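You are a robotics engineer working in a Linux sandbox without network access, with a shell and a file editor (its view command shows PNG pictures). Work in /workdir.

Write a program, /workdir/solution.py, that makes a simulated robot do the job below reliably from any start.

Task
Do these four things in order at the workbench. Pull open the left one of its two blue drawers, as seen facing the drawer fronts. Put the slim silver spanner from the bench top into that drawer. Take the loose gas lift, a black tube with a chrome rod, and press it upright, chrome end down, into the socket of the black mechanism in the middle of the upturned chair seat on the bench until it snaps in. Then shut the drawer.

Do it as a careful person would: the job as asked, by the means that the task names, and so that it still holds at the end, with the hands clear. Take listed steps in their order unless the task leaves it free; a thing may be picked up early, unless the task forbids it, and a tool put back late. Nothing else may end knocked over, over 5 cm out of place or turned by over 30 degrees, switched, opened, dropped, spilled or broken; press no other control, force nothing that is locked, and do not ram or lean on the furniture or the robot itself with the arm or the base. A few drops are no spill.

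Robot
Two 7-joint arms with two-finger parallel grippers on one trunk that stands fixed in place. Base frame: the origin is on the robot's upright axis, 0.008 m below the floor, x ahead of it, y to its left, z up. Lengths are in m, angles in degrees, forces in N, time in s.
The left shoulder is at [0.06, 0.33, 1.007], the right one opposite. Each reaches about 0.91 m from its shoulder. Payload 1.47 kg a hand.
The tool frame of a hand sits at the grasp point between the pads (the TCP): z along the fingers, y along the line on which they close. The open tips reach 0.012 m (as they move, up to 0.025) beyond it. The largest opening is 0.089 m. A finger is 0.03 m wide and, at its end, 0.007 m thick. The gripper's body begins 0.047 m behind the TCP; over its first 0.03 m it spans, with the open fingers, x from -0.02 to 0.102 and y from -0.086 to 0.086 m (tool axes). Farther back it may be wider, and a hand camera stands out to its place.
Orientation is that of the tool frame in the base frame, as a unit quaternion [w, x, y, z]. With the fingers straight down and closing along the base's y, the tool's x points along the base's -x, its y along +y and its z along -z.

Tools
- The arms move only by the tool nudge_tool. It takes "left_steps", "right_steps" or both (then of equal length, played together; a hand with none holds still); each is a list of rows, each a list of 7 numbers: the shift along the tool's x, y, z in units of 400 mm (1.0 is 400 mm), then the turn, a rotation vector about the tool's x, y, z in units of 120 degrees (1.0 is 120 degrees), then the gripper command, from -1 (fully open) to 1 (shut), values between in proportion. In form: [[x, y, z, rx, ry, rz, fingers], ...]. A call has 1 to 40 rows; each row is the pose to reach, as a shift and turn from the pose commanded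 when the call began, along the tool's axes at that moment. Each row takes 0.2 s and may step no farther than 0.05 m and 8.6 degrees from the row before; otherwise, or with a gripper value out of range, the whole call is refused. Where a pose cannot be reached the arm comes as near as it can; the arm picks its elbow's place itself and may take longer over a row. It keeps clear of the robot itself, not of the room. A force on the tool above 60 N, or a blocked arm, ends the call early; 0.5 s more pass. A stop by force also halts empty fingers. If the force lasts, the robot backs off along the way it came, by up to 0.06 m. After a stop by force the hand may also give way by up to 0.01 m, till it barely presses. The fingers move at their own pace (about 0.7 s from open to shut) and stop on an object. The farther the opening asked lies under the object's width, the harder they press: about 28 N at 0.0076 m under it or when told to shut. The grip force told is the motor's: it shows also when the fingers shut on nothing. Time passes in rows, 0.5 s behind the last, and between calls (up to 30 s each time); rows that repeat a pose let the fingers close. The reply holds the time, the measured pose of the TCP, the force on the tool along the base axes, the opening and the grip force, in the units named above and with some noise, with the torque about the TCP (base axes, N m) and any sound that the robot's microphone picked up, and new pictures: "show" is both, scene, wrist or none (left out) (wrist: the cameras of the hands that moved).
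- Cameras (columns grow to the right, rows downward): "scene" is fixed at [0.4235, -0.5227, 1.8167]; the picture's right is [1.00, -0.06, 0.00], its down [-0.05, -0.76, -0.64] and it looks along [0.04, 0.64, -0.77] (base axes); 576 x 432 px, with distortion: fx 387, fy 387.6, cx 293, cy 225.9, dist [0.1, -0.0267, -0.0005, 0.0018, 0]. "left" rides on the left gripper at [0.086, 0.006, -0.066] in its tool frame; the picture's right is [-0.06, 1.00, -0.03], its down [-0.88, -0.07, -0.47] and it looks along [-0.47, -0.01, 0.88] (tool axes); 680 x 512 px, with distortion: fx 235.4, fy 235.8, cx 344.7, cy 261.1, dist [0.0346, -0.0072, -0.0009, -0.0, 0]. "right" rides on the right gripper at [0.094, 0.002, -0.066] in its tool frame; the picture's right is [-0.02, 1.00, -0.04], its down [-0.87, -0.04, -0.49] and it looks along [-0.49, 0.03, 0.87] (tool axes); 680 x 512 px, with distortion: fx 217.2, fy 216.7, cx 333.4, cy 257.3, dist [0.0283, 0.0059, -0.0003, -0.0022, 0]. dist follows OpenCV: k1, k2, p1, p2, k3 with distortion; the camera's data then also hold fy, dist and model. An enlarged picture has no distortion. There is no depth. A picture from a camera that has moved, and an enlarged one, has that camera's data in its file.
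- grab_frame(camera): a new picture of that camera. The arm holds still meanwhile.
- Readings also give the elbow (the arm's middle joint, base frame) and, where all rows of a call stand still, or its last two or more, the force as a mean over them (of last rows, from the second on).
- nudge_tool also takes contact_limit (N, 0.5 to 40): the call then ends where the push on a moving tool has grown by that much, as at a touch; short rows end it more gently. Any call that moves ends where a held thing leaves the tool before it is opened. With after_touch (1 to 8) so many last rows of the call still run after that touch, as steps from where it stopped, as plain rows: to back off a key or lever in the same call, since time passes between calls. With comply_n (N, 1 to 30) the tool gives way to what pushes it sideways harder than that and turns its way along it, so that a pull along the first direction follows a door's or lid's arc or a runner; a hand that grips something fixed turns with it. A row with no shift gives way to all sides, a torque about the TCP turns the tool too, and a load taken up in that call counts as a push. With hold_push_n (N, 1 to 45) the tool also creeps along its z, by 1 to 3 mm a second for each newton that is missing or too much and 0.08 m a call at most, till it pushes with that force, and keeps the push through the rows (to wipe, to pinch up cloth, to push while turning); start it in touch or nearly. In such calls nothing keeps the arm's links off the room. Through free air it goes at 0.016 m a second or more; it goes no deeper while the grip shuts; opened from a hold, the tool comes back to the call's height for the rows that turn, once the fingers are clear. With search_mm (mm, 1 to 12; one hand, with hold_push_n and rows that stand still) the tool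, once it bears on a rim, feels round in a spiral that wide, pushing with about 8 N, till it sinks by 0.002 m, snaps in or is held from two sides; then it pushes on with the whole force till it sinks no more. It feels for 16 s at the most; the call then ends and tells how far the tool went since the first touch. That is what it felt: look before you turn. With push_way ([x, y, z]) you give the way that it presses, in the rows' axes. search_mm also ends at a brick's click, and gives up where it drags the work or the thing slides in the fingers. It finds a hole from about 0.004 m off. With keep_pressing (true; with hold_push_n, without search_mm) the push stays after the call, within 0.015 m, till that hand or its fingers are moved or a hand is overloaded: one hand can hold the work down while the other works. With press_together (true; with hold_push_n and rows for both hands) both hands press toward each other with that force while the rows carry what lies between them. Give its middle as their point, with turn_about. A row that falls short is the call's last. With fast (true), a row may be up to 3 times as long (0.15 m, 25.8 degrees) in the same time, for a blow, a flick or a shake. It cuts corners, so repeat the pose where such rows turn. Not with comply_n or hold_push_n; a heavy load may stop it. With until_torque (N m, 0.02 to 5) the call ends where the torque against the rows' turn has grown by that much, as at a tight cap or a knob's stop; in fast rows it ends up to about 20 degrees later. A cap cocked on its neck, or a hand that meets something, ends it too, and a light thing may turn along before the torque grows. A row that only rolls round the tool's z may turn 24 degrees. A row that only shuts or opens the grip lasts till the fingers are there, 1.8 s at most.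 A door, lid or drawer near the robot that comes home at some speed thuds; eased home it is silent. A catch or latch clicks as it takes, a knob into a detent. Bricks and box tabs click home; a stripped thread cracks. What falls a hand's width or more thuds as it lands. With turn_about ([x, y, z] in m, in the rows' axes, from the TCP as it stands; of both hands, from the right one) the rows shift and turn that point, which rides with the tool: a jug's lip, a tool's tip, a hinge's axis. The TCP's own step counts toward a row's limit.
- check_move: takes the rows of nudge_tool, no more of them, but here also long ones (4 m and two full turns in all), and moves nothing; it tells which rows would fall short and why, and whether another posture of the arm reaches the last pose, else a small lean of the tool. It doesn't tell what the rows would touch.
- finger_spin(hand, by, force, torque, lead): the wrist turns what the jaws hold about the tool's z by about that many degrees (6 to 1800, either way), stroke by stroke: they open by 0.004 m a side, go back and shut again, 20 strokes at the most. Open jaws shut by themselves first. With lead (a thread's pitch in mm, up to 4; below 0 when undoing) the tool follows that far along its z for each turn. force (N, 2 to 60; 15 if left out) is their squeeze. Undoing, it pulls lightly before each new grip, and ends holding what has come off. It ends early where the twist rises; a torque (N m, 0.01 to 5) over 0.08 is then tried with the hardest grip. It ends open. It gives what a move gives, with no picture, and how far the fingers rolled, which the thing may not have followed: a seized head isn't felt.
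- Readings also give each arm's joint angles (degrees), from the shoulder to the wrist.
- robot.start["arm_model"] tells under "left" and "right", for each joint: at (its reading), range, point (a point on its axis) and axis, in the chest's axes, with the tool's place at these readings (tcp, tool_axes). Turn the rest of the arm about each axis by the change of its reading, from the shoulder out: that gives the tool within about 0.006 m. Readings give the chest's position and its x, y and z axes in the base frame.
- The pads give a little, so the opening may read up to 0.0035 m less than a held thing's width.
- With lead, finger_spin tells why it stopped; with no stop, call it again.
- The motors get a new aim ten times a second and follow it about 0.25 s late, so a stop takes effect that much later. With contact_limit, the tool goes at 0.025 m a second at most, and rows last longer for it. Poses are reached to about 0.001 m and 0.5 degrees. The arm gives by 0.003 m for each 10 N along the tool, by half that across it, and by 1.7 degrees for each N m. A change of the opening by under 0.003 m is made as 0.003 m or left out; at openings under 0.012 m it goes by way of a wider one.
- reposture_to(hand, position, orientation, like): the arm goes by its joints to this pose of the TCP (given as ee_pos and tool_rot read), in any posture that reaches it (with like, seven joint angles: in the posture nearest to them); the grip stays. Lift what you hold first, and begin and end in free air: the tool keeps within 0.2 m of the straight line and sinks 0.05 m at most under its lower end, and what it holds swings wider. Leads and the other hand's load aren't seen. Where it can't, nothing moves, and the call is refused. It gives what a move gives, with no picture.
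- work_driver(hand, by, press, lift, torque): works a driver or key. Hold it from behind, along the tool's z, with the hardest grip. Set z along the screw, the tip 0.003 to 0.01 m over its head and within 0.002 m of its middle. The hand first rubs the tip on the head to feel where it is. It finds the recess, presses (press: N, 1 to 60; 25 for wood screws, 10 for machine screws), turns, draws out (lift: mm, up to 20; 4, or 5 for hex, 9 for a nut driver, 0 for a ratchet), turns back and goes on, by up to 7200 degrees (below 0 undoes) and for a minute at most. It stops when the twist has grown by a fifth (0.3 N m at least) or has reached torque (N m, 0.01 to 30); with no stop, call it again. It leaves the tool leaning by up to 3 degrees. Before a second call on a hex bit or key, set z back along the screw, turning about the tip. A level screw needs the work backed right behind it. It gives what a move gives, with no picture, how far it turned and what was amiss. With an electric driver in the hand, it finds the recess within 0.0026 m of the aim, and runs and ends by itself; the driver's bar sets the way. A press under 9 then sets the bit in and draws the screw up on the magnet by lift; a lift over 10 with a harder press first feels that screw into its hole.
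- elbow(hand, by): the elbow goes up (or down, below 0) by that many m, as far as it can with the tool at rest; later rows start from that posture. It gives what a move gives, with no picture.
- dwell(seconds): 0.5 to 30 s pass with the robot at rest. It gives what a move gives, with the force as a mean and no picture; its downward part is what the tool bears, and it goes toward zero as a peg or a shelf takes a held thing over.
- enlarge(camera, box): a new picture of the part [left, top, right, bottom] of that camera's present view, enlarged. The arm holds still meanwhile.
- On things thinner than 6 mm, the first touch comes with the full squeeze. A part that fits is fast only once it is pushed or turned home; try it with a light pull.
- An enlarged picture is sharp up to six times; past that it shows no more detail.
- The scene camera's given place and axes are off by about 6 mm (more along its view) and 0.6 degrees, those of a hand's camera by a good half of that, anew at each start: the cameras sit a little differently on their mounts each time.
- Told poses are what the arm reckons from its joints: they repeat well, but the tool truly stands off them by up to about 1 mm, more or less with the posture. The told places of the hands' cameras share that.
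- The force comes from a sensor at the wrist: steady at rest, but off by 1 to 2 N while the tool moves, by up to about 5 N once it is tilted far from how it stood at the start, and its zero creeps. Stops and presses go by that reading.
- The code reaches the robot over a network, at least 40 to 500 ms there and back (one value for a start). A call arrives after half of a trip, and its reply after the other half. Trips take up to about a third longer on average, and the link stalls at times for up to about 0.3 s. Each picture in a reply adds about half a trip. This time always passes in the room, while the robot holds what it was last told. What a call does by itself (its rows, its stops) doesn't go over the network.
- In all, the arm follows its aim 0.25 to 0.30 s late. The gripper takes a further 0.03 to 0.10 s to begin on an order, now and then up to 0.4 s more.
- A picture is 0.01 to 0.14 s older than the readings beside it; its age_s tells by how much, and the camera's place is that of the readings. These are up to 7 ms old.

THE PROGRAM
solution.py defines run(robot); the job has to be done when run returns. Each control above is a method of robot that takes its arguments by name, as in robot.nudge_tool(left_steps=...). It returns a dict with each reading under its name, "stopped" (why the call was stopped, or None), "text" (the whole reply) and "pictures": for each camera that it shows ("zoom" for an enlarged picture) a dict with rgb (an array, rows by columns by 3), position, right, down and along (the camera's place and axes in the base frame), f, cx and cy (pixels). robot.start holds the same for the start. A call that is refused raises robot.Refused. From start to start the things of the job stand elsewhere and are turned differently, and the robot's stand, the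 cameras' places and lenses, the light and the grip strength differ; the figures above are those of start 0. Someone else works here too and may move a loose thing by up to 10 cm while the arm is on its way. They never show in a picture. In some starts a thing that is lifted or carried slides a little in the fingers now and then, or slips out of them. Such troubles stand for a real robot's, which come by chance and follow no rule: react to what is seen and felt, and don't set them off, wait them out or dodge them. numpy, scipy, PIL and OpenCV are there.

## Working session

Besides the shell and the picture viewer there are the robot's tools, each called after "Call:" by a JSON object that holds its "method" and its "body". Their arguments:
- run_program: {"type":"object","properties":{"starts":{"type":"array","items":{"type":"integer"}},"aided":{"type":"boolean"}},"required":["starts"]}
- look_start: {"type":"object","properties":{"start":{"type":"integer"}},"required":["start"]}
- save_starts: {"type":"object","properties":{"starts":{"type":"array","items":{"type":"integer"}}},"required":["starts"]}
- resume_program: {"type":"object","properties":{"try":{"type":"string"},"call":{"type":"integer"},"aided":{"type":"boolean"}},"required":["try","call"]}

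Start 0 reads:
t: 0.0
left_ee_pos: [0.3003, 0.2507, 1.2558]
left_tool_rot: [0.001, 0.001, 1.0, 0.0]
left_force: [0.0, 0.0, 0.0]
left_wrist_torque: [0.0, 0.0, 0.0]
left_width: 0.0889
left_grasp_force: 0.1
left_joint angles: [63.7, -34.6, -21.7, 94.1, -13.9, 117.9, -141.1]
left_elbow: [0.021, 0.452, 1.2762]
right_ee_pos: [0.3199, -0.0146, 1.1972]
right_tool_rot: [-0.001, 0.0, 1.0, -0.001]
right_force: [0.0, 0.0, 0.0]
right_wrist_torque: [0.0, 0.0, 0.0]
right_width: 0.0889
right_grasp_force: 0.0
right_joint angles: [44.7, -8.1, 5.0, 87.4, 0.7, 100.8, -130.2]
right_elbow: [0.0641, -0.3189, 1.304]
chest position: [0.0, 0.0002, 1.007]
chest axes: [[1.0, -0.0001, 0.0], [0.0001, 1.0, 0.0], [0.0, 0.0, 1.0]]
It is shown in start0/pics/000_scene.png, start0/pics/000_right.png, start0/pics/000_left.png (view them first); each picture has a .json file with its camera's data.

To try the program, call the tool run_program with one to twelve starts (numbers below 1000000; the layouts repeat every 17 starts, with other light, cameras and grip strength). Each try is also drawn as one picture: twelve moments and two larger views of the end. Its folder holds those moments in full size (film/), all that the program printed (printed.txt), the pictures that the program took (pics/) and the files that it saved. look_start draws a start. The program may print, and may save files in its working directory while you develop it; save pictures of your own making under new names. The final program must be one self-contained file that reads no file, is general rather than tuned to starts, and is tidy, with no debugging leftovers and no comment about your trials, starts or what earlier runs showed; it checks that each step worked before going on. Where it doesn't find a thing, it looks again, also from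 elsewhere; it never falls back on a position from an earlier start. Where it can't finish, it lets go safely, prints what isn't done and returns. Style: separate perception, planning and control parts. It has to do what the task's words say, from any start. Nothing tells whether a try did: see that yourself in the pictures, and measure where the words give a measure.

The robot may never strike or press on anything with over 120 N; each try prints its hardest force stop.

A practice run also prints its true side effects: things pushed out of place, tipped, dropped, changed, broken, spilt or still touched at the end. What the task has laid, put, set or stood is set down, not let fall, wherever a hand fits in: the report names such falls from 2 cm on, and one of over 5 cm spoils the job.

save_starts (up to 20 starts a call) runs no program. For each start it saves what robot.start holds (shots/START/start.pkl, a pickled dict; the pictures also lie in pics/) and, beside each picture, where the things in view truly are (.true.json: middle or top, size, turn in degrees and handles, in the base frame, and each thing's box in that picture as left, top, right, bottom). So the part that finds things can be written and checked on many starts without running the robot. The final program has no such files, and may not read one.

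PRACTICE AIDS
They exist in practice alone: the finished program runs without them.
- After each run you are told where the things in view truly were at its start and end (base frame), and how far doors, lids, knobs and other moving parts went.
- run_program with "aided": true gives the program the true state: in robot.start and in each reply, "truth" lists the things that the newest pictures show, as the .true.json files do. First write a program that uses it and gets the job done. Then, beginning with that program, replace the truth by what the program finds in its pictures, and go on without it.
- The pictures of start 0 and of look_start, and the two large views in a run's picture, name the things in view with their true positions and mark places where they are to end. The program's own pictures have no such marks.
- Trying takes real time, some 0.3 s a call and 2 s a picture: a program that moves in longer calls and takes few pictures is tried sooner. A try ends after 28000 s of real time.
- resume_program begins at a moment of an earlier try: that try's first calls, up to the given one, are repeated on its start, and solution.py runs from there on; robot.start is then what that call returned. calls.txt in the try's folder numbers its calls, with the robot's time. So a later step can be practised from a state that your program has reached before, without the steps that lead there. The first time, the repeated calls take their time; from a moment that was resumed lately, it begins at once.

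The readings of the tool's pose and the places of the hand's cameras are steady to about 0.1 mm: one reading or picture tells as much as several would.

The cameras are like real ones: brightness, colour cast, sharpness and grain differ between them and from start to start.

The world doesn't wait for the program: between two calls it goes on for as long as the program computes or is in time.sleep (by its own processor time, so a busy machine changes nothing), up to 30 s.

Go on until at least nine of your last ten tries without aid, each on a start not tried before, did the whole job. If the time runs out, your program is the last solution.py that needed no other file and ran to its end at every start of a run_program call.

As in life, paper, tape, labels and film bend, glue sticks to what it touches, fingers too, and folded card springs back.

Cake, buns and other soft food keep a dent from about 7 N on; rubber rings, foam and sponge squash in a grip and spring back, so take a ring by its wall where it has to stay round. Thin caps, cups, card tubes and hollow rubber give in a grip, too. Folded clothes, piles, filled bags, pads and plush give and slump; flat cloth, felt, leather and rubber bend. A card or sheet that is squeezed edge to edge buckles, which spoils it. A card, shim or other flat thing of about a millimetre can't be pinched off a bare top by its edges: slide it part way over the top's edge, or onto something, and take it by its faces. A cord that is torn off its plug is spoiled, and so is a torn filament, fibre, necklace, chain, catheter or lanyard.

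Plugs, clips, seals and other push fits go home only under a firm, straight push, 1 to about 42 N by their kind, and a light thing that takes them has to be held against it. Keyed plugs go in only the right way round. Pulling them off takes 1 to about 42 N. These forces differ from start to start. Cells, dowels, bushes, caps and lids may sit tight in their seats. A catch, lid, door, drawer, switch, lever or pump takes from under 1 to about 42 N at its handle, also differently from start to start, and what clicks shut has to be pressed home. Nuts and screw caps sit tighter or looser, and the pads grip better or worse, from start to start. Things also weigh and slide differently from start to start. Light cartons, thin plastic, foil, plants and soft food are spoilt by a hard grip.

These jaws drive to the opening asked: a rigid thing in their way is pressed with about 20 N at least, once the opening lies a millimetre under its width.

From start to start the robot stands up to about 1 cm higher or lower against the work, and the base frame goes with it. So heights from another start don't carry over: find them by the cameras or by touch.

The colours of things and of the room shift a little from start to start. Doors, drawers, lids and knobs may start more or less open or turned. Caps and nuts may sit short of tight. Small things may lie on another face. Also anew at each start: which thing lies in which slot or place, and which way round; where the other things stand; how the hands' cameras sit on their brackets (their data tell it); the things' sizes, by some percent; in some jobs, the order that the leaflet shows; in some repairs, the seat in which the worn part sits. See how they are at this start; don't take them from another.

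```bash
cd /workdir && ls -laR . | head -50 && cat start0/pics/*.json && nproc && free -g && python3 -c "import numpy, scipy, cv2, PIL; print(numpy.__version__, scipy.__version__, cv2.__version__, PIL.__version__)"; python3 --version; pip list 2>/dev/null
```

```text
.:
total 16
drwxr-xr-x  4 agent agent 4096 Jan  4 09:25 .
drwxr-xr-x 22 root  root  4096 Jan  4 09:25 ..
drwxr-xr-x  2 agent agent 4096 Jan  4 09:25 pics
drwxr-xr-x  3 agent agent 4096 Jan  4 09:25 start0

./pics:
total 8
drwxr-xr-x 2 agent agent 4096 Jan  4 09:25 .
drwxr-xr-x 4 agent agent 4096 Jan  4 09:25 ..

./start0:
total 12
drwxr-xr-x 3 agent agent 4096 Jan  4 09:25 .
drwxr-xr-x 4 agent agent 4096 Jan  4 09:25 ..
drwxr-xr-x 2 agent agent 4096 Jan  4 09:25 pics

./start0/pics:
total 1308
drwxr-xr-x 2 agent agent   4096 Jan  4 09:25 .
drwxr-xr-x 3 agent agent   4096 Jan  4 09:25 ..
-rw-r--r-- 1 agent agent    270 Jan  1  1970 000_left.json
-rw-r--r-- 1 agent agent 435347 Jan  1  1970 000_left.png
-rw-r--r-- 1 agent agent    277 Jan  1  1970 000_right.json
-rw-r--r-- 1 agent agent 493921 Jan  1  1970 000_right.png
-rw-r--r-- 1 agent agent    275 Jan  1  1970 000_scene.json
-rw-r--r-- 1 agent agent 381086 Jan  1  1970 000_scene.png
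{"position": [0.214, 0.2568, 1.3211], "right": [0.0654, 0.9975, 0.026], "down": [0.8816, -0.07, 0.4668], "along": [0.4675, -0.0076, -0.884], "f": 235.4, "cx": 344.7, "cy": 261.1, "fy": 235.8, "dist": [0.0346, -0.0072, -0.0009, -0.0, 0], "model": "radial", "age_s": 0.02}{"position": [0.2255, -0.0114, 1.2624], "right": [0.0241, 0.9988, 0.0419], "down": [0.8748, -0.0413, 0.4827], "along": [0.4838, 0.025, -0.8748], "f": 217.2, "cx": 333.4, "cy": 257.3, "fy": 216.7, "dist": [0.0283, 0.0059, -0.0003, -0.0022, 0], "model": "radial", "age_s": 0.021}{"position": [0.4235, -0.5227, 1.8167], "right": [0.9982, -0.0592, 0.0], "down": [-0.0453, -0.7638, -0.6439], "along": [0.0381, 0.6427, -0.7651], "f": 387.0, "cx": 293.0, "cy": 225.9, "fy": 387.6, "dist": [0.1, -0.0267, -0.0005, 0.0018, 0], "model": "radial", "age_s": 0.021}2
               total        used        free      shared  buff/cache   available
Mem:               3           0           3           0           0           3
Swap:              0           0           0
2.3.5 1.16.1 4.12.0 12.3.0
Python 3.13.15
```

View /workdir/start0/pics/000_scene.png

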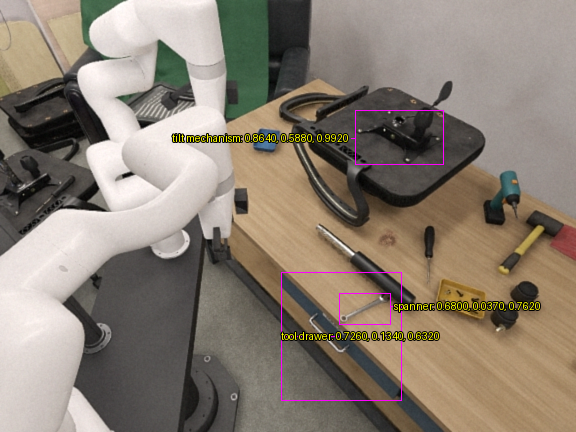

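View /workdir/start0/pics/000_right.png

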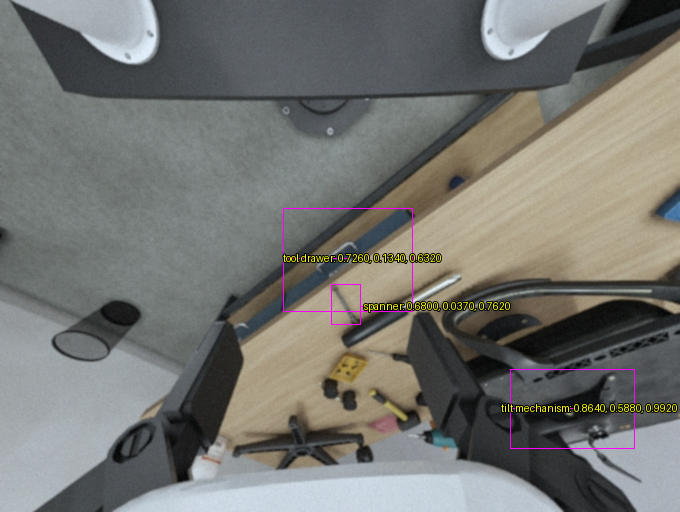

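View /workdir/start0/pics/000_left.png

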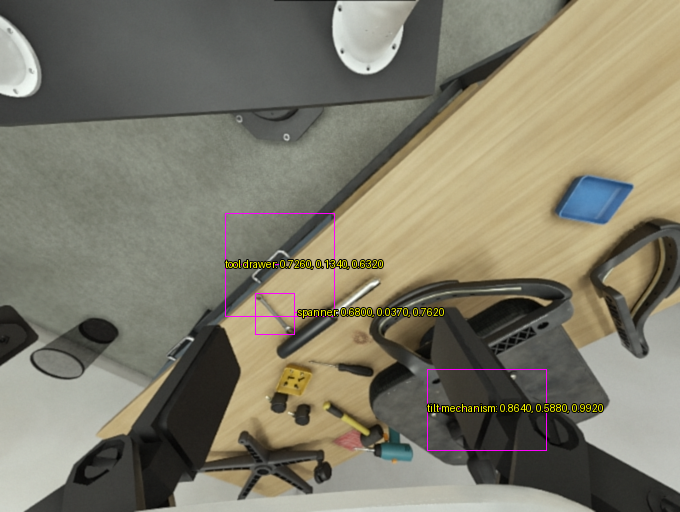

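Call:
{"method": "save_starts", "body": {"starts": [0,1,2,3,4,5,6,7,8,9,10,11,12,13,14,15,16]}}

```text
shots/0: start.pkl, pics/000_scene.true.json, pics/000_right.true.json, pics/000_left.true.json
shots/1: start.pkl, pics/000_scene.true.json, pics/000_right.true.json, pics/000_left.true.json
shots/2: start.pkl, pics/000_scene.true.json, pics/000_right.true.json, pics/000_left.true.json
shots/3: start.pkl, pics/000_scene.true.json, pics/000_right.true.json, pics/000_left.true.json
shots/4: start.pkl, pics/000_scene.true.json, pics/000_right.true.json, pics/000_left.true.json
shots/5: start.pkl, pics/000_scene.true.json, pics/000_right.true.json, pics/000_left.true.json
shots/6: start.pkl, pics/000_scene.true.json, pics/000_right.true.json, pics/000_left.true.json
shots/7: start.pkl, pics/000_scene.true.json, pics/000_right.true.json, pics/000_left.true.json
shots/8: start.pkl, pics/000_scene.true.json, pics/000_right.true.json, pics/000_left.true.json
shots/9: start.pkl, pics/000_scene.true.json, pics/000_right.true.json, pics/000_left.true.json
shots/10: start.pkl, pics/000_scene.true.json, pics/000_right.true.json, pics/000_left.true.json
shots/11: start.pkl, pics/000_scene.true.json, pics/000_right.true.json, pics/000_left.true.json
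shots/12: start.pkl, pics/000_scene.true.json, pics/000_right.true.json, pics/000_left.true.json
shots/13: start.pkl, pics/000_scene.true.json, pics/000_right.true.json, pics/000_left.true.json
shots/14: start.pkl, pics/000_scene.true.json, pics/000_right.true.json, pics/000_left.true.json
shots/15: start.pkl, pics/000_scene.true.json, pics/000_right.true.json, pics/000_left.true.json
shots/16: start.pkl, pics/000_scene.true.json, pics/000_right.true.json, pics/000_left.true.json
```

```bash
cd /workdir && ls -R shots/0; cat shots/0/pics/*.true.json; python3 -c "
import pickle
d=pickle.load(open('shots/0/start.pkl','rb'))
for k,v in d.items():
    if k=='pictures':
        for c,p in v.items():
            print(c,{kk:(vv if kk!='rgb' else vv.shape) for kk,vv in p.items()})
    else: print(repr(k),repr(v))
"
```

```text
shots/0:
pics
start.pkl

shots/0/pics:
000_left.json
000_left.png
000_left.true.json
000_right.json
000_right.png
000_right.true.json
000_scene.json
000_scene.png
000_scene.true.json
{"time_s": 0.0, "things": [{"name": "tool drawer", "centre": [0.726, 0.134, 0.632], "handles": [[0.563, 0.005, 0.648]], "moves": "slides", "axis": [-0.78, -0.62, 0.0], "now": 0.0, "shut_open": [0.0, 0.36], "box": [225, 213, 334, 316]}, {"name": "spanner", "centre": [0.68, 0.037, 0.762], "size": [0.173, 0.03, 0.009], "yaw": 25.0, "tilt": 1, "foot_top_z": [0.756, 0.767], "handles": [[0.681, 0.036, 0.762]], "box": [255, 293, 294, 334]}, {"name": "tilt mechanism", "centre": [0.864, 0.588, 0.992], "size": [0.24, 0.188, 0.048], "yaw": -52.0, "tilt": 0, "foot_top_z": [0.968, 1.017], "box": [427, 369, 546, 450]}]}{"time_s": 0.0, "things": [{"name": "tool drawer", "centre": [0.726, 0.134, 0.632], "handles": [[0.563, 0.005, 0.648]], "moves": "slides", "axis": [-0.78, -0.62, 0.0], "now":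 0.0, "shut_open": [0.0, 0.36], "box": [283, 208, 412, 311]}, {"name": "spanner", "centre": [0.68, 0.037, 0.762], "size": [0.173, 0.03, 0.009], "yaw": 25.0, "tilt": 1, "foot_top_z": [0.756, 0.767], "handles": [[0.681, 0.036, 0.762]], "box": [331, 284, 360, 324]}, {"name": "tilt mechanism", "centre": [0.864, 0.588, 0.992], "size": [0.24, 0.188, 0.048], "yaw": -52.0, "tilt": 0, "foot_top_z": [0.968, 1.017], "box": [510, 369, 634, 448]}]}{"time_s": 0.0, "things": [{"name": "tool drawer", "centre": [0.726, 0.134, 0.632], "handles": [[0.563, 0.005, 0.648]], "moves": "slides", "axis": [-0.78, -0.62, 0.0], "now": 0.0, "shut_open": [0.0, 0.36], "box": [281, 272, 401, 400]}, {"name": "spanner", "centre": [0.68, 0.037, 0.762], "size": [0.173, 0.03, 0.009], "yaw": 25.0, "tilt": 1, "foot_top_z": [0.756, 0.767], "handles": [[0.681, 0.036, 0.762]], "box": [339, 293, 390, 324]}, {"name": "tilt mechanism", "centre": [0.864, 0.588, 0.992], "size": [0.24, 0.188, 0.048], "yaw": -52.0, "tilt": 0, "foot_top_z": [0.968, 1.017], "box": [355, 110, 443, 164]}]}'stopped' None
'text' 't: 0.0\nleft_ee_pos: [0.3003, 0.2507, 1.2558]\nleft_tool_rot: [0.001, 0.001, 1.0, 0.0]\nleft_force: [0.0, 0.0, 0.0]\nleft_wrist_torque: [0.0, 0.0, 0.0]\nleft_width: 0.0889\nleft_grasp_force: 0.1\nleft_joint angles: [63.7, -34.6, -21.7, 94.1, -13.9, 117.9, -141.1]\nleft_elbow: [0.021, 0.452, 1.2762]\nright_ee_pos: [0.3199, -0.0146, 1.1972]\nright_tool_rot: [-0.001, 0.0, 1.0, -0.001]\nright_force: [0.0, 0.0, 0.0]\nright_wrist_torque: [0.0, 0.0, 0.0]\nright_width: 0.0889\nright_grasp_force: 0.0\nright_joint angles: [44.7, -8.1, 5.0, 87.4, 0.7, 100.8, -130.2]\nright_elbow: [0.0641, -0.3189, 1.304]\nchest position: [0.0, 0.0002, 1.007]\nchest axes: [[1.0, -0.0001, 0.0], [0.0001, 1.0, 0.0], [0.0, 0.0, 1.0]]'
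't' 0.0
'left_ee_pos' [0.3003, 0.2507, 1.2558]
'left_tool_rot' [0.001, 0.001, 1.0, 0.0]
'left_force' [0.0, 0.0, 0.0]
'left_wrist_torque' [0.0, 0.0, 0.0]
'left_width' 0.0889
'left_grasp_force' 0.1
'left_joint angles' [63.7, -34.6, -21.7, 94.1, -13.9, 117.9, -141.1]
'left_elbow' [0.021, 0.452, 1.2762]
'right_ee_pos' [0.3199, -0.0146, 1.1972]
'right_tool_rot' [-0.001, 0.0, 1.0, -0.001]
'right_force' [0.0, 0.0, 0.0]
'right_wrist_torque' [0.0, 0.0, 0.0]
'right_width' 0.0889
'right_grasp_force' 0.0
'right_joint angles' [44.7, -8.1, 5.0, 87.4, 0.7, 100.8, -130.2]
'right_elbow' [0.0641, -0.3189, 1.304]
'chest position' [0.0, 0.0002, 1.007]
'chest axes' [[1.0, -0.0001, 0.0], [0.0001, 1.0, 0.0], [0.0, 0.0, 1.0]]
scene {'position': array([ 0.4235, -0.5227,  1.8167]), 'right': array([ 0.9982, -0.0592,  0.    ]), 'down': array([-0.0453, -0.7638, -0.6439]), 'along': array([ 0.0381,  0.6427, -0.7651]), 'f': 387.0, 'cx': 293.0, 'cy': 225.9, 'fy': 387.6, 'dist': array([ 0.1   , -0.0267, -0.0005,  0.0018,  0.    ]), 'model': 'radial', 'age_s': 0.021, 'rgb': (432, 576, 3)}
right {'position': array([ 0.2255, -0.0114,  1.2624]), 'right': array([0.0241, 0.9988, 0.0419]), 'down': array([ 0.8748, -0.0413,  0.4827]), 'along': array([ 0.4838,  0.025 , -0.8748]), 'f': 217.2, 'cx': 333.4, 'cy': 257.3, 'fy': 216.7, 'dist': array([ 0.0283,  0.0059, -0.0003, -0.0022,  0.    ]), 'model': 'radial', 'age_s': 0.021, 'rgb': (512, 680, 3)}
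left {'position': array([0.214 , 0.2568, 1.3211]), 'right': array([0.0654, 0.9975, 0.026 ]), 'down': array([ 0.8816, -0.07  ,  0.4668]), 'along': array([ 0.4675, -0.0076, -0.884 ]), 'f': 235.4, 'cx': 344.7, 'cy': 261.1, 'fy': 235.8, 'dist': array([ 0.0346, -0.0072, -0.0009, -0.    ,  0.    ]), 'model': 'radial', 'age_s': 0.02, 'rgb': (512, 680, 3)}
'arm_model' {'left': {'at': [63.66, -34.65, -21.73, 94.05, -13.86, 117.9, -141.14], 'range': [[-175.0, 175.0], [-116.0, 118.0], [-175.0, 175.0], [-3.0, 181.0], [-175.0, 175.0], [-95.0, 178.0], [-175.0, 175.0]], 'point': [[0.06, 0.33, 0.0], [0.06, 0.33, 0.0], [-0.0139, 0.4793, 0.241], [0.0213, 0.452, 0.2688], [0.2408, 0.2983, 0.4958], [0.2408, 0.2983, 0.4958], [0.3001, 0.2506, 0.3988]], 'axis': [[0.0, 0.0, -1.0], [0.8962, 0.4437, 0.0], [0.2523, -0.5095, -0.8227], [0.6973, 0.6852, -0.2105], [-0.6871, 0.5552, -0.4687], [0.6281, 0.7782, 0.0011], [-0.0013, -0.0004, 1.0]], 'slides': [False, False, False, False, False, False, False], 'tcp': [0.3003, 0.2507, 0.249], 'tool_axes': [[-1.0, 0.0009, -0.0013], [0.0009, 1.0, 0.0004], [0.0013, 0.0004, -1.0]]}, 'right': {'at': [44.74, -8.1, 5.03, 87.39, 0.72, 100.77, -130.18], 'range': [[-175.0, 175.0], [-116.0, 118.0], [-175.0, 175.0], [-3.0, 181.0], [-175.0, 175.0], [-95.0, 178.0], [-175.0, 175.0]], 'point': [[0.06, -0.33, 0.0], [0.06, -0.33, 0.0], [0.0307, -0.3591, 0.2901], [0.0642, -0.3193, 0.2974], [0.2712, -0.0724, 0.437], [0.2712, -0.0724, 0.437], [0.3201, -0.0144, 0.3399]], 'axis': [[0.0, 0.0, 1.0], [-0.704, 0.7102, 0.0], [-0.1, -0.0992, 0.99], [-0.7629, 0.6464, -0.0123], [0.6336, 0.7512, 0.1852], [-0.7644, 0.6447, 0.0], [-0.0012, -0.0013, -1.0]], 'slides': [False, False, False, False, False, False, False], 'tcp': [0.3199, -0.0146, 0.1901], 'tool_axes': [[-1.0, -0.0006, 0.0012], [-0.0006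, 1.0, -0.0013], [-0.0012, -0.0013, -1.0]]}}
```

```bash
cd /workdir && mkdir -p dev && cat > dev/sum.py <<'E'
import pickle,json,numpy as np
from PIL import Image
for s in range(17):
    d=pickle.load(open(f'shots/{s}/start.pkl','rb'))
    T={}
    for c in ['scene','left','right']:
        for t in json.load(open(f'shots/{s}/pics/000_{c}.true.json'))['things']: T[t['name']]=t
    print(s,d['left_ee_pos'],d['right_ee_pos'],d['pictures']['scene']['position'],d['pictures']['scene']['along'],d['pictures']['scene']['f'])
    for n,t in T.items():
        print('    ',{k:v for k,v in t.items() if k not in('box','moves')})
for g in range(5):
    im=Image.new('RGB',(576*2,432*2))
    for i in range(4):
        s=g*4+i
        if s<17: im.paste(Image.fromarray(pickle.load(open(f'shots/{s}/start.pkl','rb'))['pictures']['scene']['rgb']),((i%2)*576,(i//2)*432))
    im.resize((1728,1296),Image.LANCZOS).save(f'dev/m{g}.png')
E
python3 dev/sum.py
```

```text
0 [0.3003, 0.2507, 1.2558] [0.3199, -0.0146, 1.1972] [ 0.4235 -0.5227  1.8167] [ 0.0381  0.6427 -0.7651] 387.0
     {'name': 'tool drawer', 'centre': [0.726, 0.134, 0.632], 'handles': [[0.563, 0.005, 0.648]], 'axis': [-0.78, -0.62, 0.0], 'now': 0.0, 'shut_open': [0.0, 0.36]}
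     {'name': 'spanner', 'centre': [0.68, 0.037, 0.762], 'size': [0.173, 0.03, 0.009], 'yaw': 25.0, 'tilt': 1, 'foot_top_z': [0.756, 0.767], 'handles': [[0.681, 0.036, 0.762]]}
     {'name': 'tilt mechanism', 'centre': [0.864, 0.588, 0.992], 'size': [0.24, 0.188, 0.048], 'yaw': -52.0, 'tilt': 0, 'foot_top_z': [0.968, 1.017]}
1 [0.2472, 0.3033, 1.2844] [0.3916, 0.0043, 1.1724] [ 0.808  -0.933   1.7756] [-0.2301  0.796  -0.5599] 576.9
     {'name': 'tool drawer', 'centre': [0.742, 0.269, 0.634], 'handles': [[0.607, 0.112, 0.649]], 'axis': [-0.65, -0.76, 0.0], 'now': 0.0, 'shut_open': [0.0, 0.36]}
     {'name': 'spanner', 'centre': [0.712, 0.157, 0.763], 'size': [0.164, 0.028, 0.008], 'yaw': 64.0, 'tilt': 1, 'foot_top_z': [0.757, 0.768], 'handles': [[0.713, 0.157, 0.763]]}
     {'name': 'tilt mechanism', 'centre': [0.792, 0.741, 0.994], 'size': [0.24, 0.188, 0.048], 'yaw': -41.0, 'tilt': 0, 'foot_top_z': [0.969, 1.018]}
2 [0.2822, 0.2719, 1.282] [0.3194, -0.0245, 1.2522] [ 0.865  -0.4238  1.8206] [-0.299   0.5796 -0.7581] 467.4
     {'name': 'tool drawer', 'centre': [0.733, 0.205, 0.624], 'handles': [[0.574, 0.071, 0.639]], 'axis': [-0.76, -0.64, 0.0], 'now': 0.0, 'shut_open': [0.0, 0.36]}
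     {'name': 'spanner', 'centre': [0.695, 0.084, 0.753], 'size': [0.163, 0.028, 0.008], 'yaw': 43.0, 'tilt': 1, 'foot_top_z': [0.748, 0.758], 'handles': [[0.696, 0.084, 0.753]]}
     {'name': 'tilt mechanism', 'centre': [0.857, 0.663, 0.984], 'size': [0.24, 0.188, 0.048], 'yaw': -50.0, 'tilt': 0, 'foot_top_z': [0.96, 1.008]}
3 [0.2997, 0.2519, 1.2307] [0.3163, -0.0493, 1.2332] [ 0.1118 -0.702   1.4793] [ 0.3381  0.7855 -0.5184] 390.1
     {'name': 'tool drawer', 'centre': [0.739, 0.132, 0.634], 'handles': [[0.578, 0.001, 0.65]], 'axis': [-0.77, -0.63, 0.0], 'now': 0.0, 'shut_open': [0.0, 0.36]}
     {'name': 'spanner', 'centre': [0.694, 0.024, 0.763], 'size': [0.165, 0.028, 0.009], 'yaw': 35.0, 'tilt': 1, 'foot_top_z': [0.758, 0.769], 'handles': [[0.695, 0.023, 0.763]]}
     {'name': 'tilt mechanism', 'centre': [0.871, 0.588, 0.994], 'size': [0.24, 0.188, 0.048], 'yaw': -51.0, 'tilt': 0, 'foot_top_z': [0.97, 1.019]}
4 [0.2976, 0.2546, 1.2772] [0.3196, -0.0233, 1.2208] [ 0.4096 -0.7205  1.5116] [ 0.0354  0.8414 -0.5392] 412.5
     {'name': 'tool drawer', 'centre': [0.753, 0.218, 0.622], 'handles': [[0.612, 0.066, 0.638]], 'axis': [-0.68, -0.73, 0.0], 'now': 0.0, 'shut_open': [0.0, 0.36]}
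     {'name': 'spanner', 'centre': [0.731, 0.108, 0.751], 'size': [0.176, 0.03, 0.009], 'yaw': 36.0, 'tilt': 1, 'foot_top_z': [0.746, 0.757], 'handles': [[0.731, 0.108, 0.751]]}
     {'name': 'tilt mechanism', 'centre': [0.823, 0.688, 0.982], 'size': [0.24, 0.188, 0.048], 'yaw': -43.0, 'tilt': 0, 'foot_top_z': [0.958, 1.006]}
5 [0.3394, 0.3737, 1.1921] [0.32, -0.01, 1.2264] [ 0.8128 -0.4996  1.7044] [-0.3083  0.6741 -0.6712] 459.3
     {'name': 'tool drawer', 'centre': [0.725, 0.285, 0.619], 'handles': [[0.595, 0.123, 0.634]], 'axis': [-0.63, -0.78, 0.0], 'now': 0.0, 'shut_open': [0.0, 0.36]}
     {'name': 'spanner', 'centre': [0.707, 0.156, 0.748], 'size': [0.182, 0.031, 0.009], 'yaw': 52.0, 'tilt': 1, 'foot_top_z': [0.742, 0.754], 'handles': [[0.708, 0.156, 0.748]]}
     {'name': 'tilt mechanism', 'centre': [0.759, 0.758, 0.978], 'size': [0.24, 0.188, 0.048], 'yaw': -39.0, 'tilt': 0, 'foot_top_z': [0.954, 1.003]}
     {'name': 'left-hand loop armrest', 'centre': [0.544, 0.618, 0.87], 'size': [0.415, 0.113, 0.209], 'yaw': -39.0, 'tilt': 0, 'foot_top_z': [0.765, 0.974]}
6 [0.2809, 0.2726, 1.2613] [0.3203, -0.0087, 1.2144] [ 0.9081 -0.5961  1.6441] [-0.3583  0.6981 -0.6199] 471.1
     {'name': 'tool drawer', 'centre': [0.718, 0.194, 0.62], 'handles': [[0.556, 0.064, 0.635]], 'axis': [-0.78, -0.62, 0.0], 'now': 0.0, 'shut_open': [0.0, 0.36]}
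     {'name': 'spanner', 'centre': [0.68, 0.075, 0.749], 'size': [0.162, 0.028, 0.008], 'yaw': 25.0, 'tilt': 1, 'foot_top_z': [0.744, 0.754], 'handles': [[0.681, 0.075, 0.749]]}
     {'name': 'tilt mechanism', 'centre': [0.855, 0.648, 0.98], 'size': [0.24, 0.188, 0.048], 'yaw': -51.0, 'tilt': 0, 'foot_top_z': [0.956, 1.004]}
7 [0.2788, 0.2743, 1.238] [0.3861, -0.066, 1.196] [ 0.5877 -0.8156  1.4694] [-0.1577  0.8569 -0.4907] 459.3
     {'name': 'tool drawer', 'centre': [0.704, 0.154, 0.616], 'handles': [[0.544, 0.021, 0.631]], 'axis': [-0.77, -0.64, 0.0], 'now': 0.0, 'shut_open': [0.0, 0.36]}
     {'name': 'spanner', 'centre': [0.665, 0.05, 0.745], 'size': [0.177, 0.03, 0.009], 'yaw': 29.0, 'tilt': 1, 'foot_top_z': [0.739, 0.751], 'handles': [[0.666, 0.049, 0.745]]}
     {'name': 'tilt mechanism', 'centre': [0.83, 0.612, 0.976], 'size': [0.24, 0.188, 0.048], 'yaw': -50.0, 'tilt': 0, 'foot_top_z': [0.952, 1.0]}
8 [0.307, 0.3463, 1.2364] [0.3199, -0.016, 1.2376] [ 0.934  -0.5542  1.6074] [-0.4126  0.6941 -0.5899] 481.2
     {'name': 'tool drawer', 'centre': [0.714, 0.273, 0.619], 'handles': [[0.582, 0.113, 0.634]], 'axis': [-0.64, -0.77, 0.0], 'now': 0.0, 'shut_open': [0.0, 0.36]}
     {'name': 'spanner', 'centre': [0.686, 0.157, 0.748], 'size': [0.162, 0.028, 0.008], 'yaw': 58.0, 'tilt': 1, 'foot_top_z': [0.743, 0.753], 'handles': [[0.687, 0.158, 0.748]]}
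     {'name': 'tilt mechanism', 'centre': [0.753, 0.746, 0.979], 'size': [0.24, 0.188, 0.048], 'yaw': -39.0, 'tilt': 0, 'foot_top_z': [0.955, 1.003]}
9 [0.3008, 0.3515, 1.2469] [0.3188, 0.0307, 1.1672] [ 0.5425 -0.5425  1.6569] [-0.1135  0.7634 -0.6358] 412.3
     {'name': 'tool drawer', 'centre': [0.704, 0.33, 0.628], 'handles': [[0.569, 0.171, 0.644]], 'axis': [-0.65, -0.76, 0.0], 'now': 0.0, 'shut_open': [0.0, 0.36]}
     {'name': 'spanner', 'centre': [0.68, 0.217, 0.757], 'size': [0.179, 0.031, 0.009], 'yaw': 38.0, 'tilt': 1, 'foot_top_z': [0.752, 0.763], 'handles': [[0.681, 0.217, 0.757]]}
     {'name': 'tilt mechanism', 'centre': [0.749, 0.802, 0.988], 'size': [0.24, 0.188, 0.048], 'yaw': -40.0, 'tilt': 0, 'foot_top_z': [0.964, 1.012]}
10 [0.3694, 0.5156, 1.1938] [0.3189, 0.0298, 1.1741] [ 0.4417 -0.508   1.7053] [-0.0626  0.7296 -0.681 ] 386.7
     {'name': 'tool drawer', 'centre': [0.653, 0.327, 0.635], 'handles': [[0.523, 0.164, 0.65]], 'axis': [-0.62, -0.78, 0.0], 'now': 0.0, 'shut_open': [0.0, 0.36]}
     {'name': 'spanner', 'centre': [0.627, 0.211, 0.764], 'size': [0.167, 0.029, 0.009], 'yaw': 64.0, 'tilt': 1, 'foot_top_z': [0.758, 0.769], 'handles': [[0.628, 0.211, 0.764]]}
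     {'name': 'tilt mechanism', 'centre': [0.684, 0.801, 0.995], 'size': [0.24, 0.188, 0.048], 'yaw': -38.0, 'tilt': 0, 'foot_top_z': [0.97, 1.019]}
     {'name': 'long screw', 'centre': [0.387, 0.769, 0.971], 'size': [0.013, 0.013, 0.024], 'yaw': -16.0, 'tilt': 0, 'foot_top_z': [0.959, 0.983]}
     {'name': 'left-hand loop armrest', 'centre': [0.469, 0.66, 0.886], 'size': [0.415, 0.113, 0.209], 'yaw': -38.0, 'tilt': 0, 'foot_top_z': [0.781, 0.99]}
     {'name': 'short screw', 'centre': [0.715, 0.672, 0.969], 'size': [0.013, 0.013, 0.018], 'yaw': -80.0, 'tilt': 0, 'foot_top_z': [0.96, 0.978]}
     {'name': 'gas lift', 'centre': [0.528, 0.421, 0.785], 'size': [0.028, 0.028, 0.197], 'yaw': 52.0, 'tilt': 90, 'foot_top_z': [0.771, 0.799]}
11 [0.3872, 0.4838, 1.1851] [0.3198, 0.0151, 1.2193] [ 0.7557 -0.5661  1.6241] [-0.3146  0.7418 -0.5922] 497.9
     {'name': 'tool drawer', 'centre': [0.648, 0.284, 0.625], 'handles': [[0.49, 0.149, 0.641]], 'axis': [-0.76, -0.65, 0.0], 'now': 0.0, 'shut_open': [0.0, 0.36]}
     {'name': 'spanner', 'centre': [0.607, 0.181, 0.755], 'size': [0.18, 0.031, 0.009], 'yaw': 47.0, 'tilt': 1, 'foot_top_z': [0.749, 0.76], 'handles': [[0.608, 0.181, 0.755]]}
     {'name': 'tilt mechanism', 'centre': [0.769, 0.743, 0.985], 'size': [0.24, 0.188, 0.048], 'yaw': -49.0, 'tilt': 0, 'foot_top_z': [0.961, 1.01]}
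     {'name': 'left-hand loop armrest', 'centre': [0.532, 0.646, 0.876], 'size': [0.415, 0.113, 0.209], 'yaw': -49.0, 'tilt': 0, 'foot_top_z': [0.772, 0.981]}
     {'name': 'long screw', 'centre': [0.472, 0.769, 0.961], 'size': [0.013, 0.013, 0.024], 'yaw': -27.0, 'tilt': 0, 'foot_top_z': [0.949, 0.973]}
     {'name': 'short screw', 'centre': [0.639, 0.77, 0.959], 'size': [0.013, 0.013, 0.018], 'yaw': -165.0, 'tilt': 0, 'foot_top_z': [0.95, 0.968]}
     {'name': 'gas lift', 'centre': [0.545, 0.411, 0.775], 'size': [0.028, 0.028, 0.197], 'yaw': 41.0, 'tilt': 90, 'foot_top_z': [0.758, 0.792]}
12 [0.3117, 0.2369, 1.2464] [0.3063, -0.0944, 1.2821] [ 0.8192 -0.7839  1.5815] [-0.2754  0.7769 -0.5662] 485.2
     {'name': 'tool drawer', 'centre': [0.755, 0.095, 0.624], 'handles': [[0.593, -0.036, 0.64]], 'axis': [-0.78, -0.63, 0.0], 'now': 0.0, 'shut_open': [0.0, 0.36]}
     {'name': 'spanner', 'centre': [0.717, -0.019, 0.753], 'size': [0.183, 0.031, 0.009], 'yaw': 46.0, 'tilt': 1, 'foot_top_z': [0.748, 0.759], 'handles': [[0.718, -0.019, 0.753]]}
     {'name': 'tilt mechanism', 'centre': [0.889, 0.55, 0.984], 'size': [0.24, 0.188, 0.048], 'yaw': -51.0, 'tilt': 0, 'foot_top_z': [0.96, 1.008]}
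13 [0.3321, 0.4037, 1.2544] [0.391, -0.0206, 1.1932] [ 0.4427 -0.7128  2.0311] [ 0.0033  0.6806 -0.7326] 486.3
     {'name': 'tool drawer', 'centre': [0.708, 0.258, 0.627], 'handles': [[0.564, 0.108, 0.642]], 'axis': [-0.69, -0.72, 0.0], 'now': 0.0, 'shut_open': [0.0, 0.36]}
     {'name': 'spanner', 'centre': [0.692, 0.14, 0.756], 'size': [0.175, 0.03, 0.009], 'yaw': 58.0, 'tilt': 1, 'foot_top_z': [0.751, 0.762], 'handles': [[0.693, 0.14, 0.756]]}
     {'name': 'tilt mechanism', 'centre': [0.783, 0.727, 0.987], 'size': [0.24, 0.188, 0.048], 'yaw': -44.0, 'tilt': 0, 'foot_top_z': [0.963, 1.011]}
14 [0.3289, 0.2125, 1.2853] [0.3191, -0.0269, 1.2096] [ 0.9177 -0.4694  1.8099] [-0.3239  0.5747 -0.7516] 473.7
     {'name': 'tool drawer', 'centre': [0.767, 0.161, 0.618], 'handles': [[0.621, 0.014, 0.634]], 'axis': [-0.7, -0.71, 0.0], 'now': 0.0, 'shut_open': [0.0, 0.36]}
     {'name': 'spanner', 'centre': [0.732, 0.05, 0.747], 'size': [0.165, 0.028, 0.009], 'yaw': 58.0, 'tilt': 1, 'foot_top_z': [0.742, 0.753], 'handles': [[0.733, 0.05, 0.747]]}
     {'name': 'tilt mechanism', 'centre': [0.85, 0.629, 0.978], 'size': [0.24, 0.188, 0.048], 'yaw': -45.0, 'tilt': 0, 'foot_top_z': [0.954, 1.003]}
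15 [0.3186, 0.4503, 1.2141] [0.315, 0.0569, 1.2208] [ 0.4884 -0.6304  1.5433] [-0.0845  0.8278 -0.5546] 419.7
     {'name': 'tool drawer', 'centre': [0.694, 0.319, 0.622], 'handles': [[0.555, 0.164, 0.637]], 'axis': [-0.67, -0.74, 0.0], 'now': 0.0, 'shut_open': [0.0, 0.36]}
     {'name': 'spanner', 'centre': [0.67, 0.209, 0.751], 'size': [0.17, 0.029, 0.009], 'yaw': 44.0, 'tilt': 1, 'foot_top_z': [0.745, 0.756], 'handles': [[0.671, 0.209, 0.751]]}
     {'name': 'tilt mechanism', 'centre': [0.754, 0.789, 0.982], 'size': [0.24, 0.188, 0.048], 'yaw': -42.0, 'tilt': 0, 'foot_top_z': [0.957, 1.006]}
     {'name': 'left-hand loop armrest', 'centre': [0.531, 0.662, 0.873], 'size': [0.415, 0.113, 0.209], 'yaw': -42.0, 'tilt': 0, 'foot_top_z': [0.768, 0.977]}
16 [0.2887, 0.2644, 1.2745] [0.3178, -0.0387, 1.2482] [ 0.6476 -0.5768  1.7107] [-0.1638  0.7152 -0.6794] 429.8
     {'name': 'tool drawer', 'centre': [0.737, 0.229, 0.618], 'handles': [[0.596, 0.077, 0.634]], 'axis': [-0.68, -0.73, 0.0], 'now': 0.0, 'shut_open': [0.0, 0.36]}
     {'name': 'spanner', 'centre': [0.714, 0.104, 0.748], 'size': [0.187, 0.032, 0.01], 'yaw': 48.0, 'tilt': 1, 'foot_top_z': [0.742, 0.754], 'handles': [[0.715, 0.104, 0.748]]}
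     {'name': 'tilt mechanism', 'centre': [0.805, 0.699, 0.978], 'size': [0.24, 0.188, 0.048], 'yaw': -43.0, 'tilt': 0, 'foot_top_z': [0.954, 1.002]}
```

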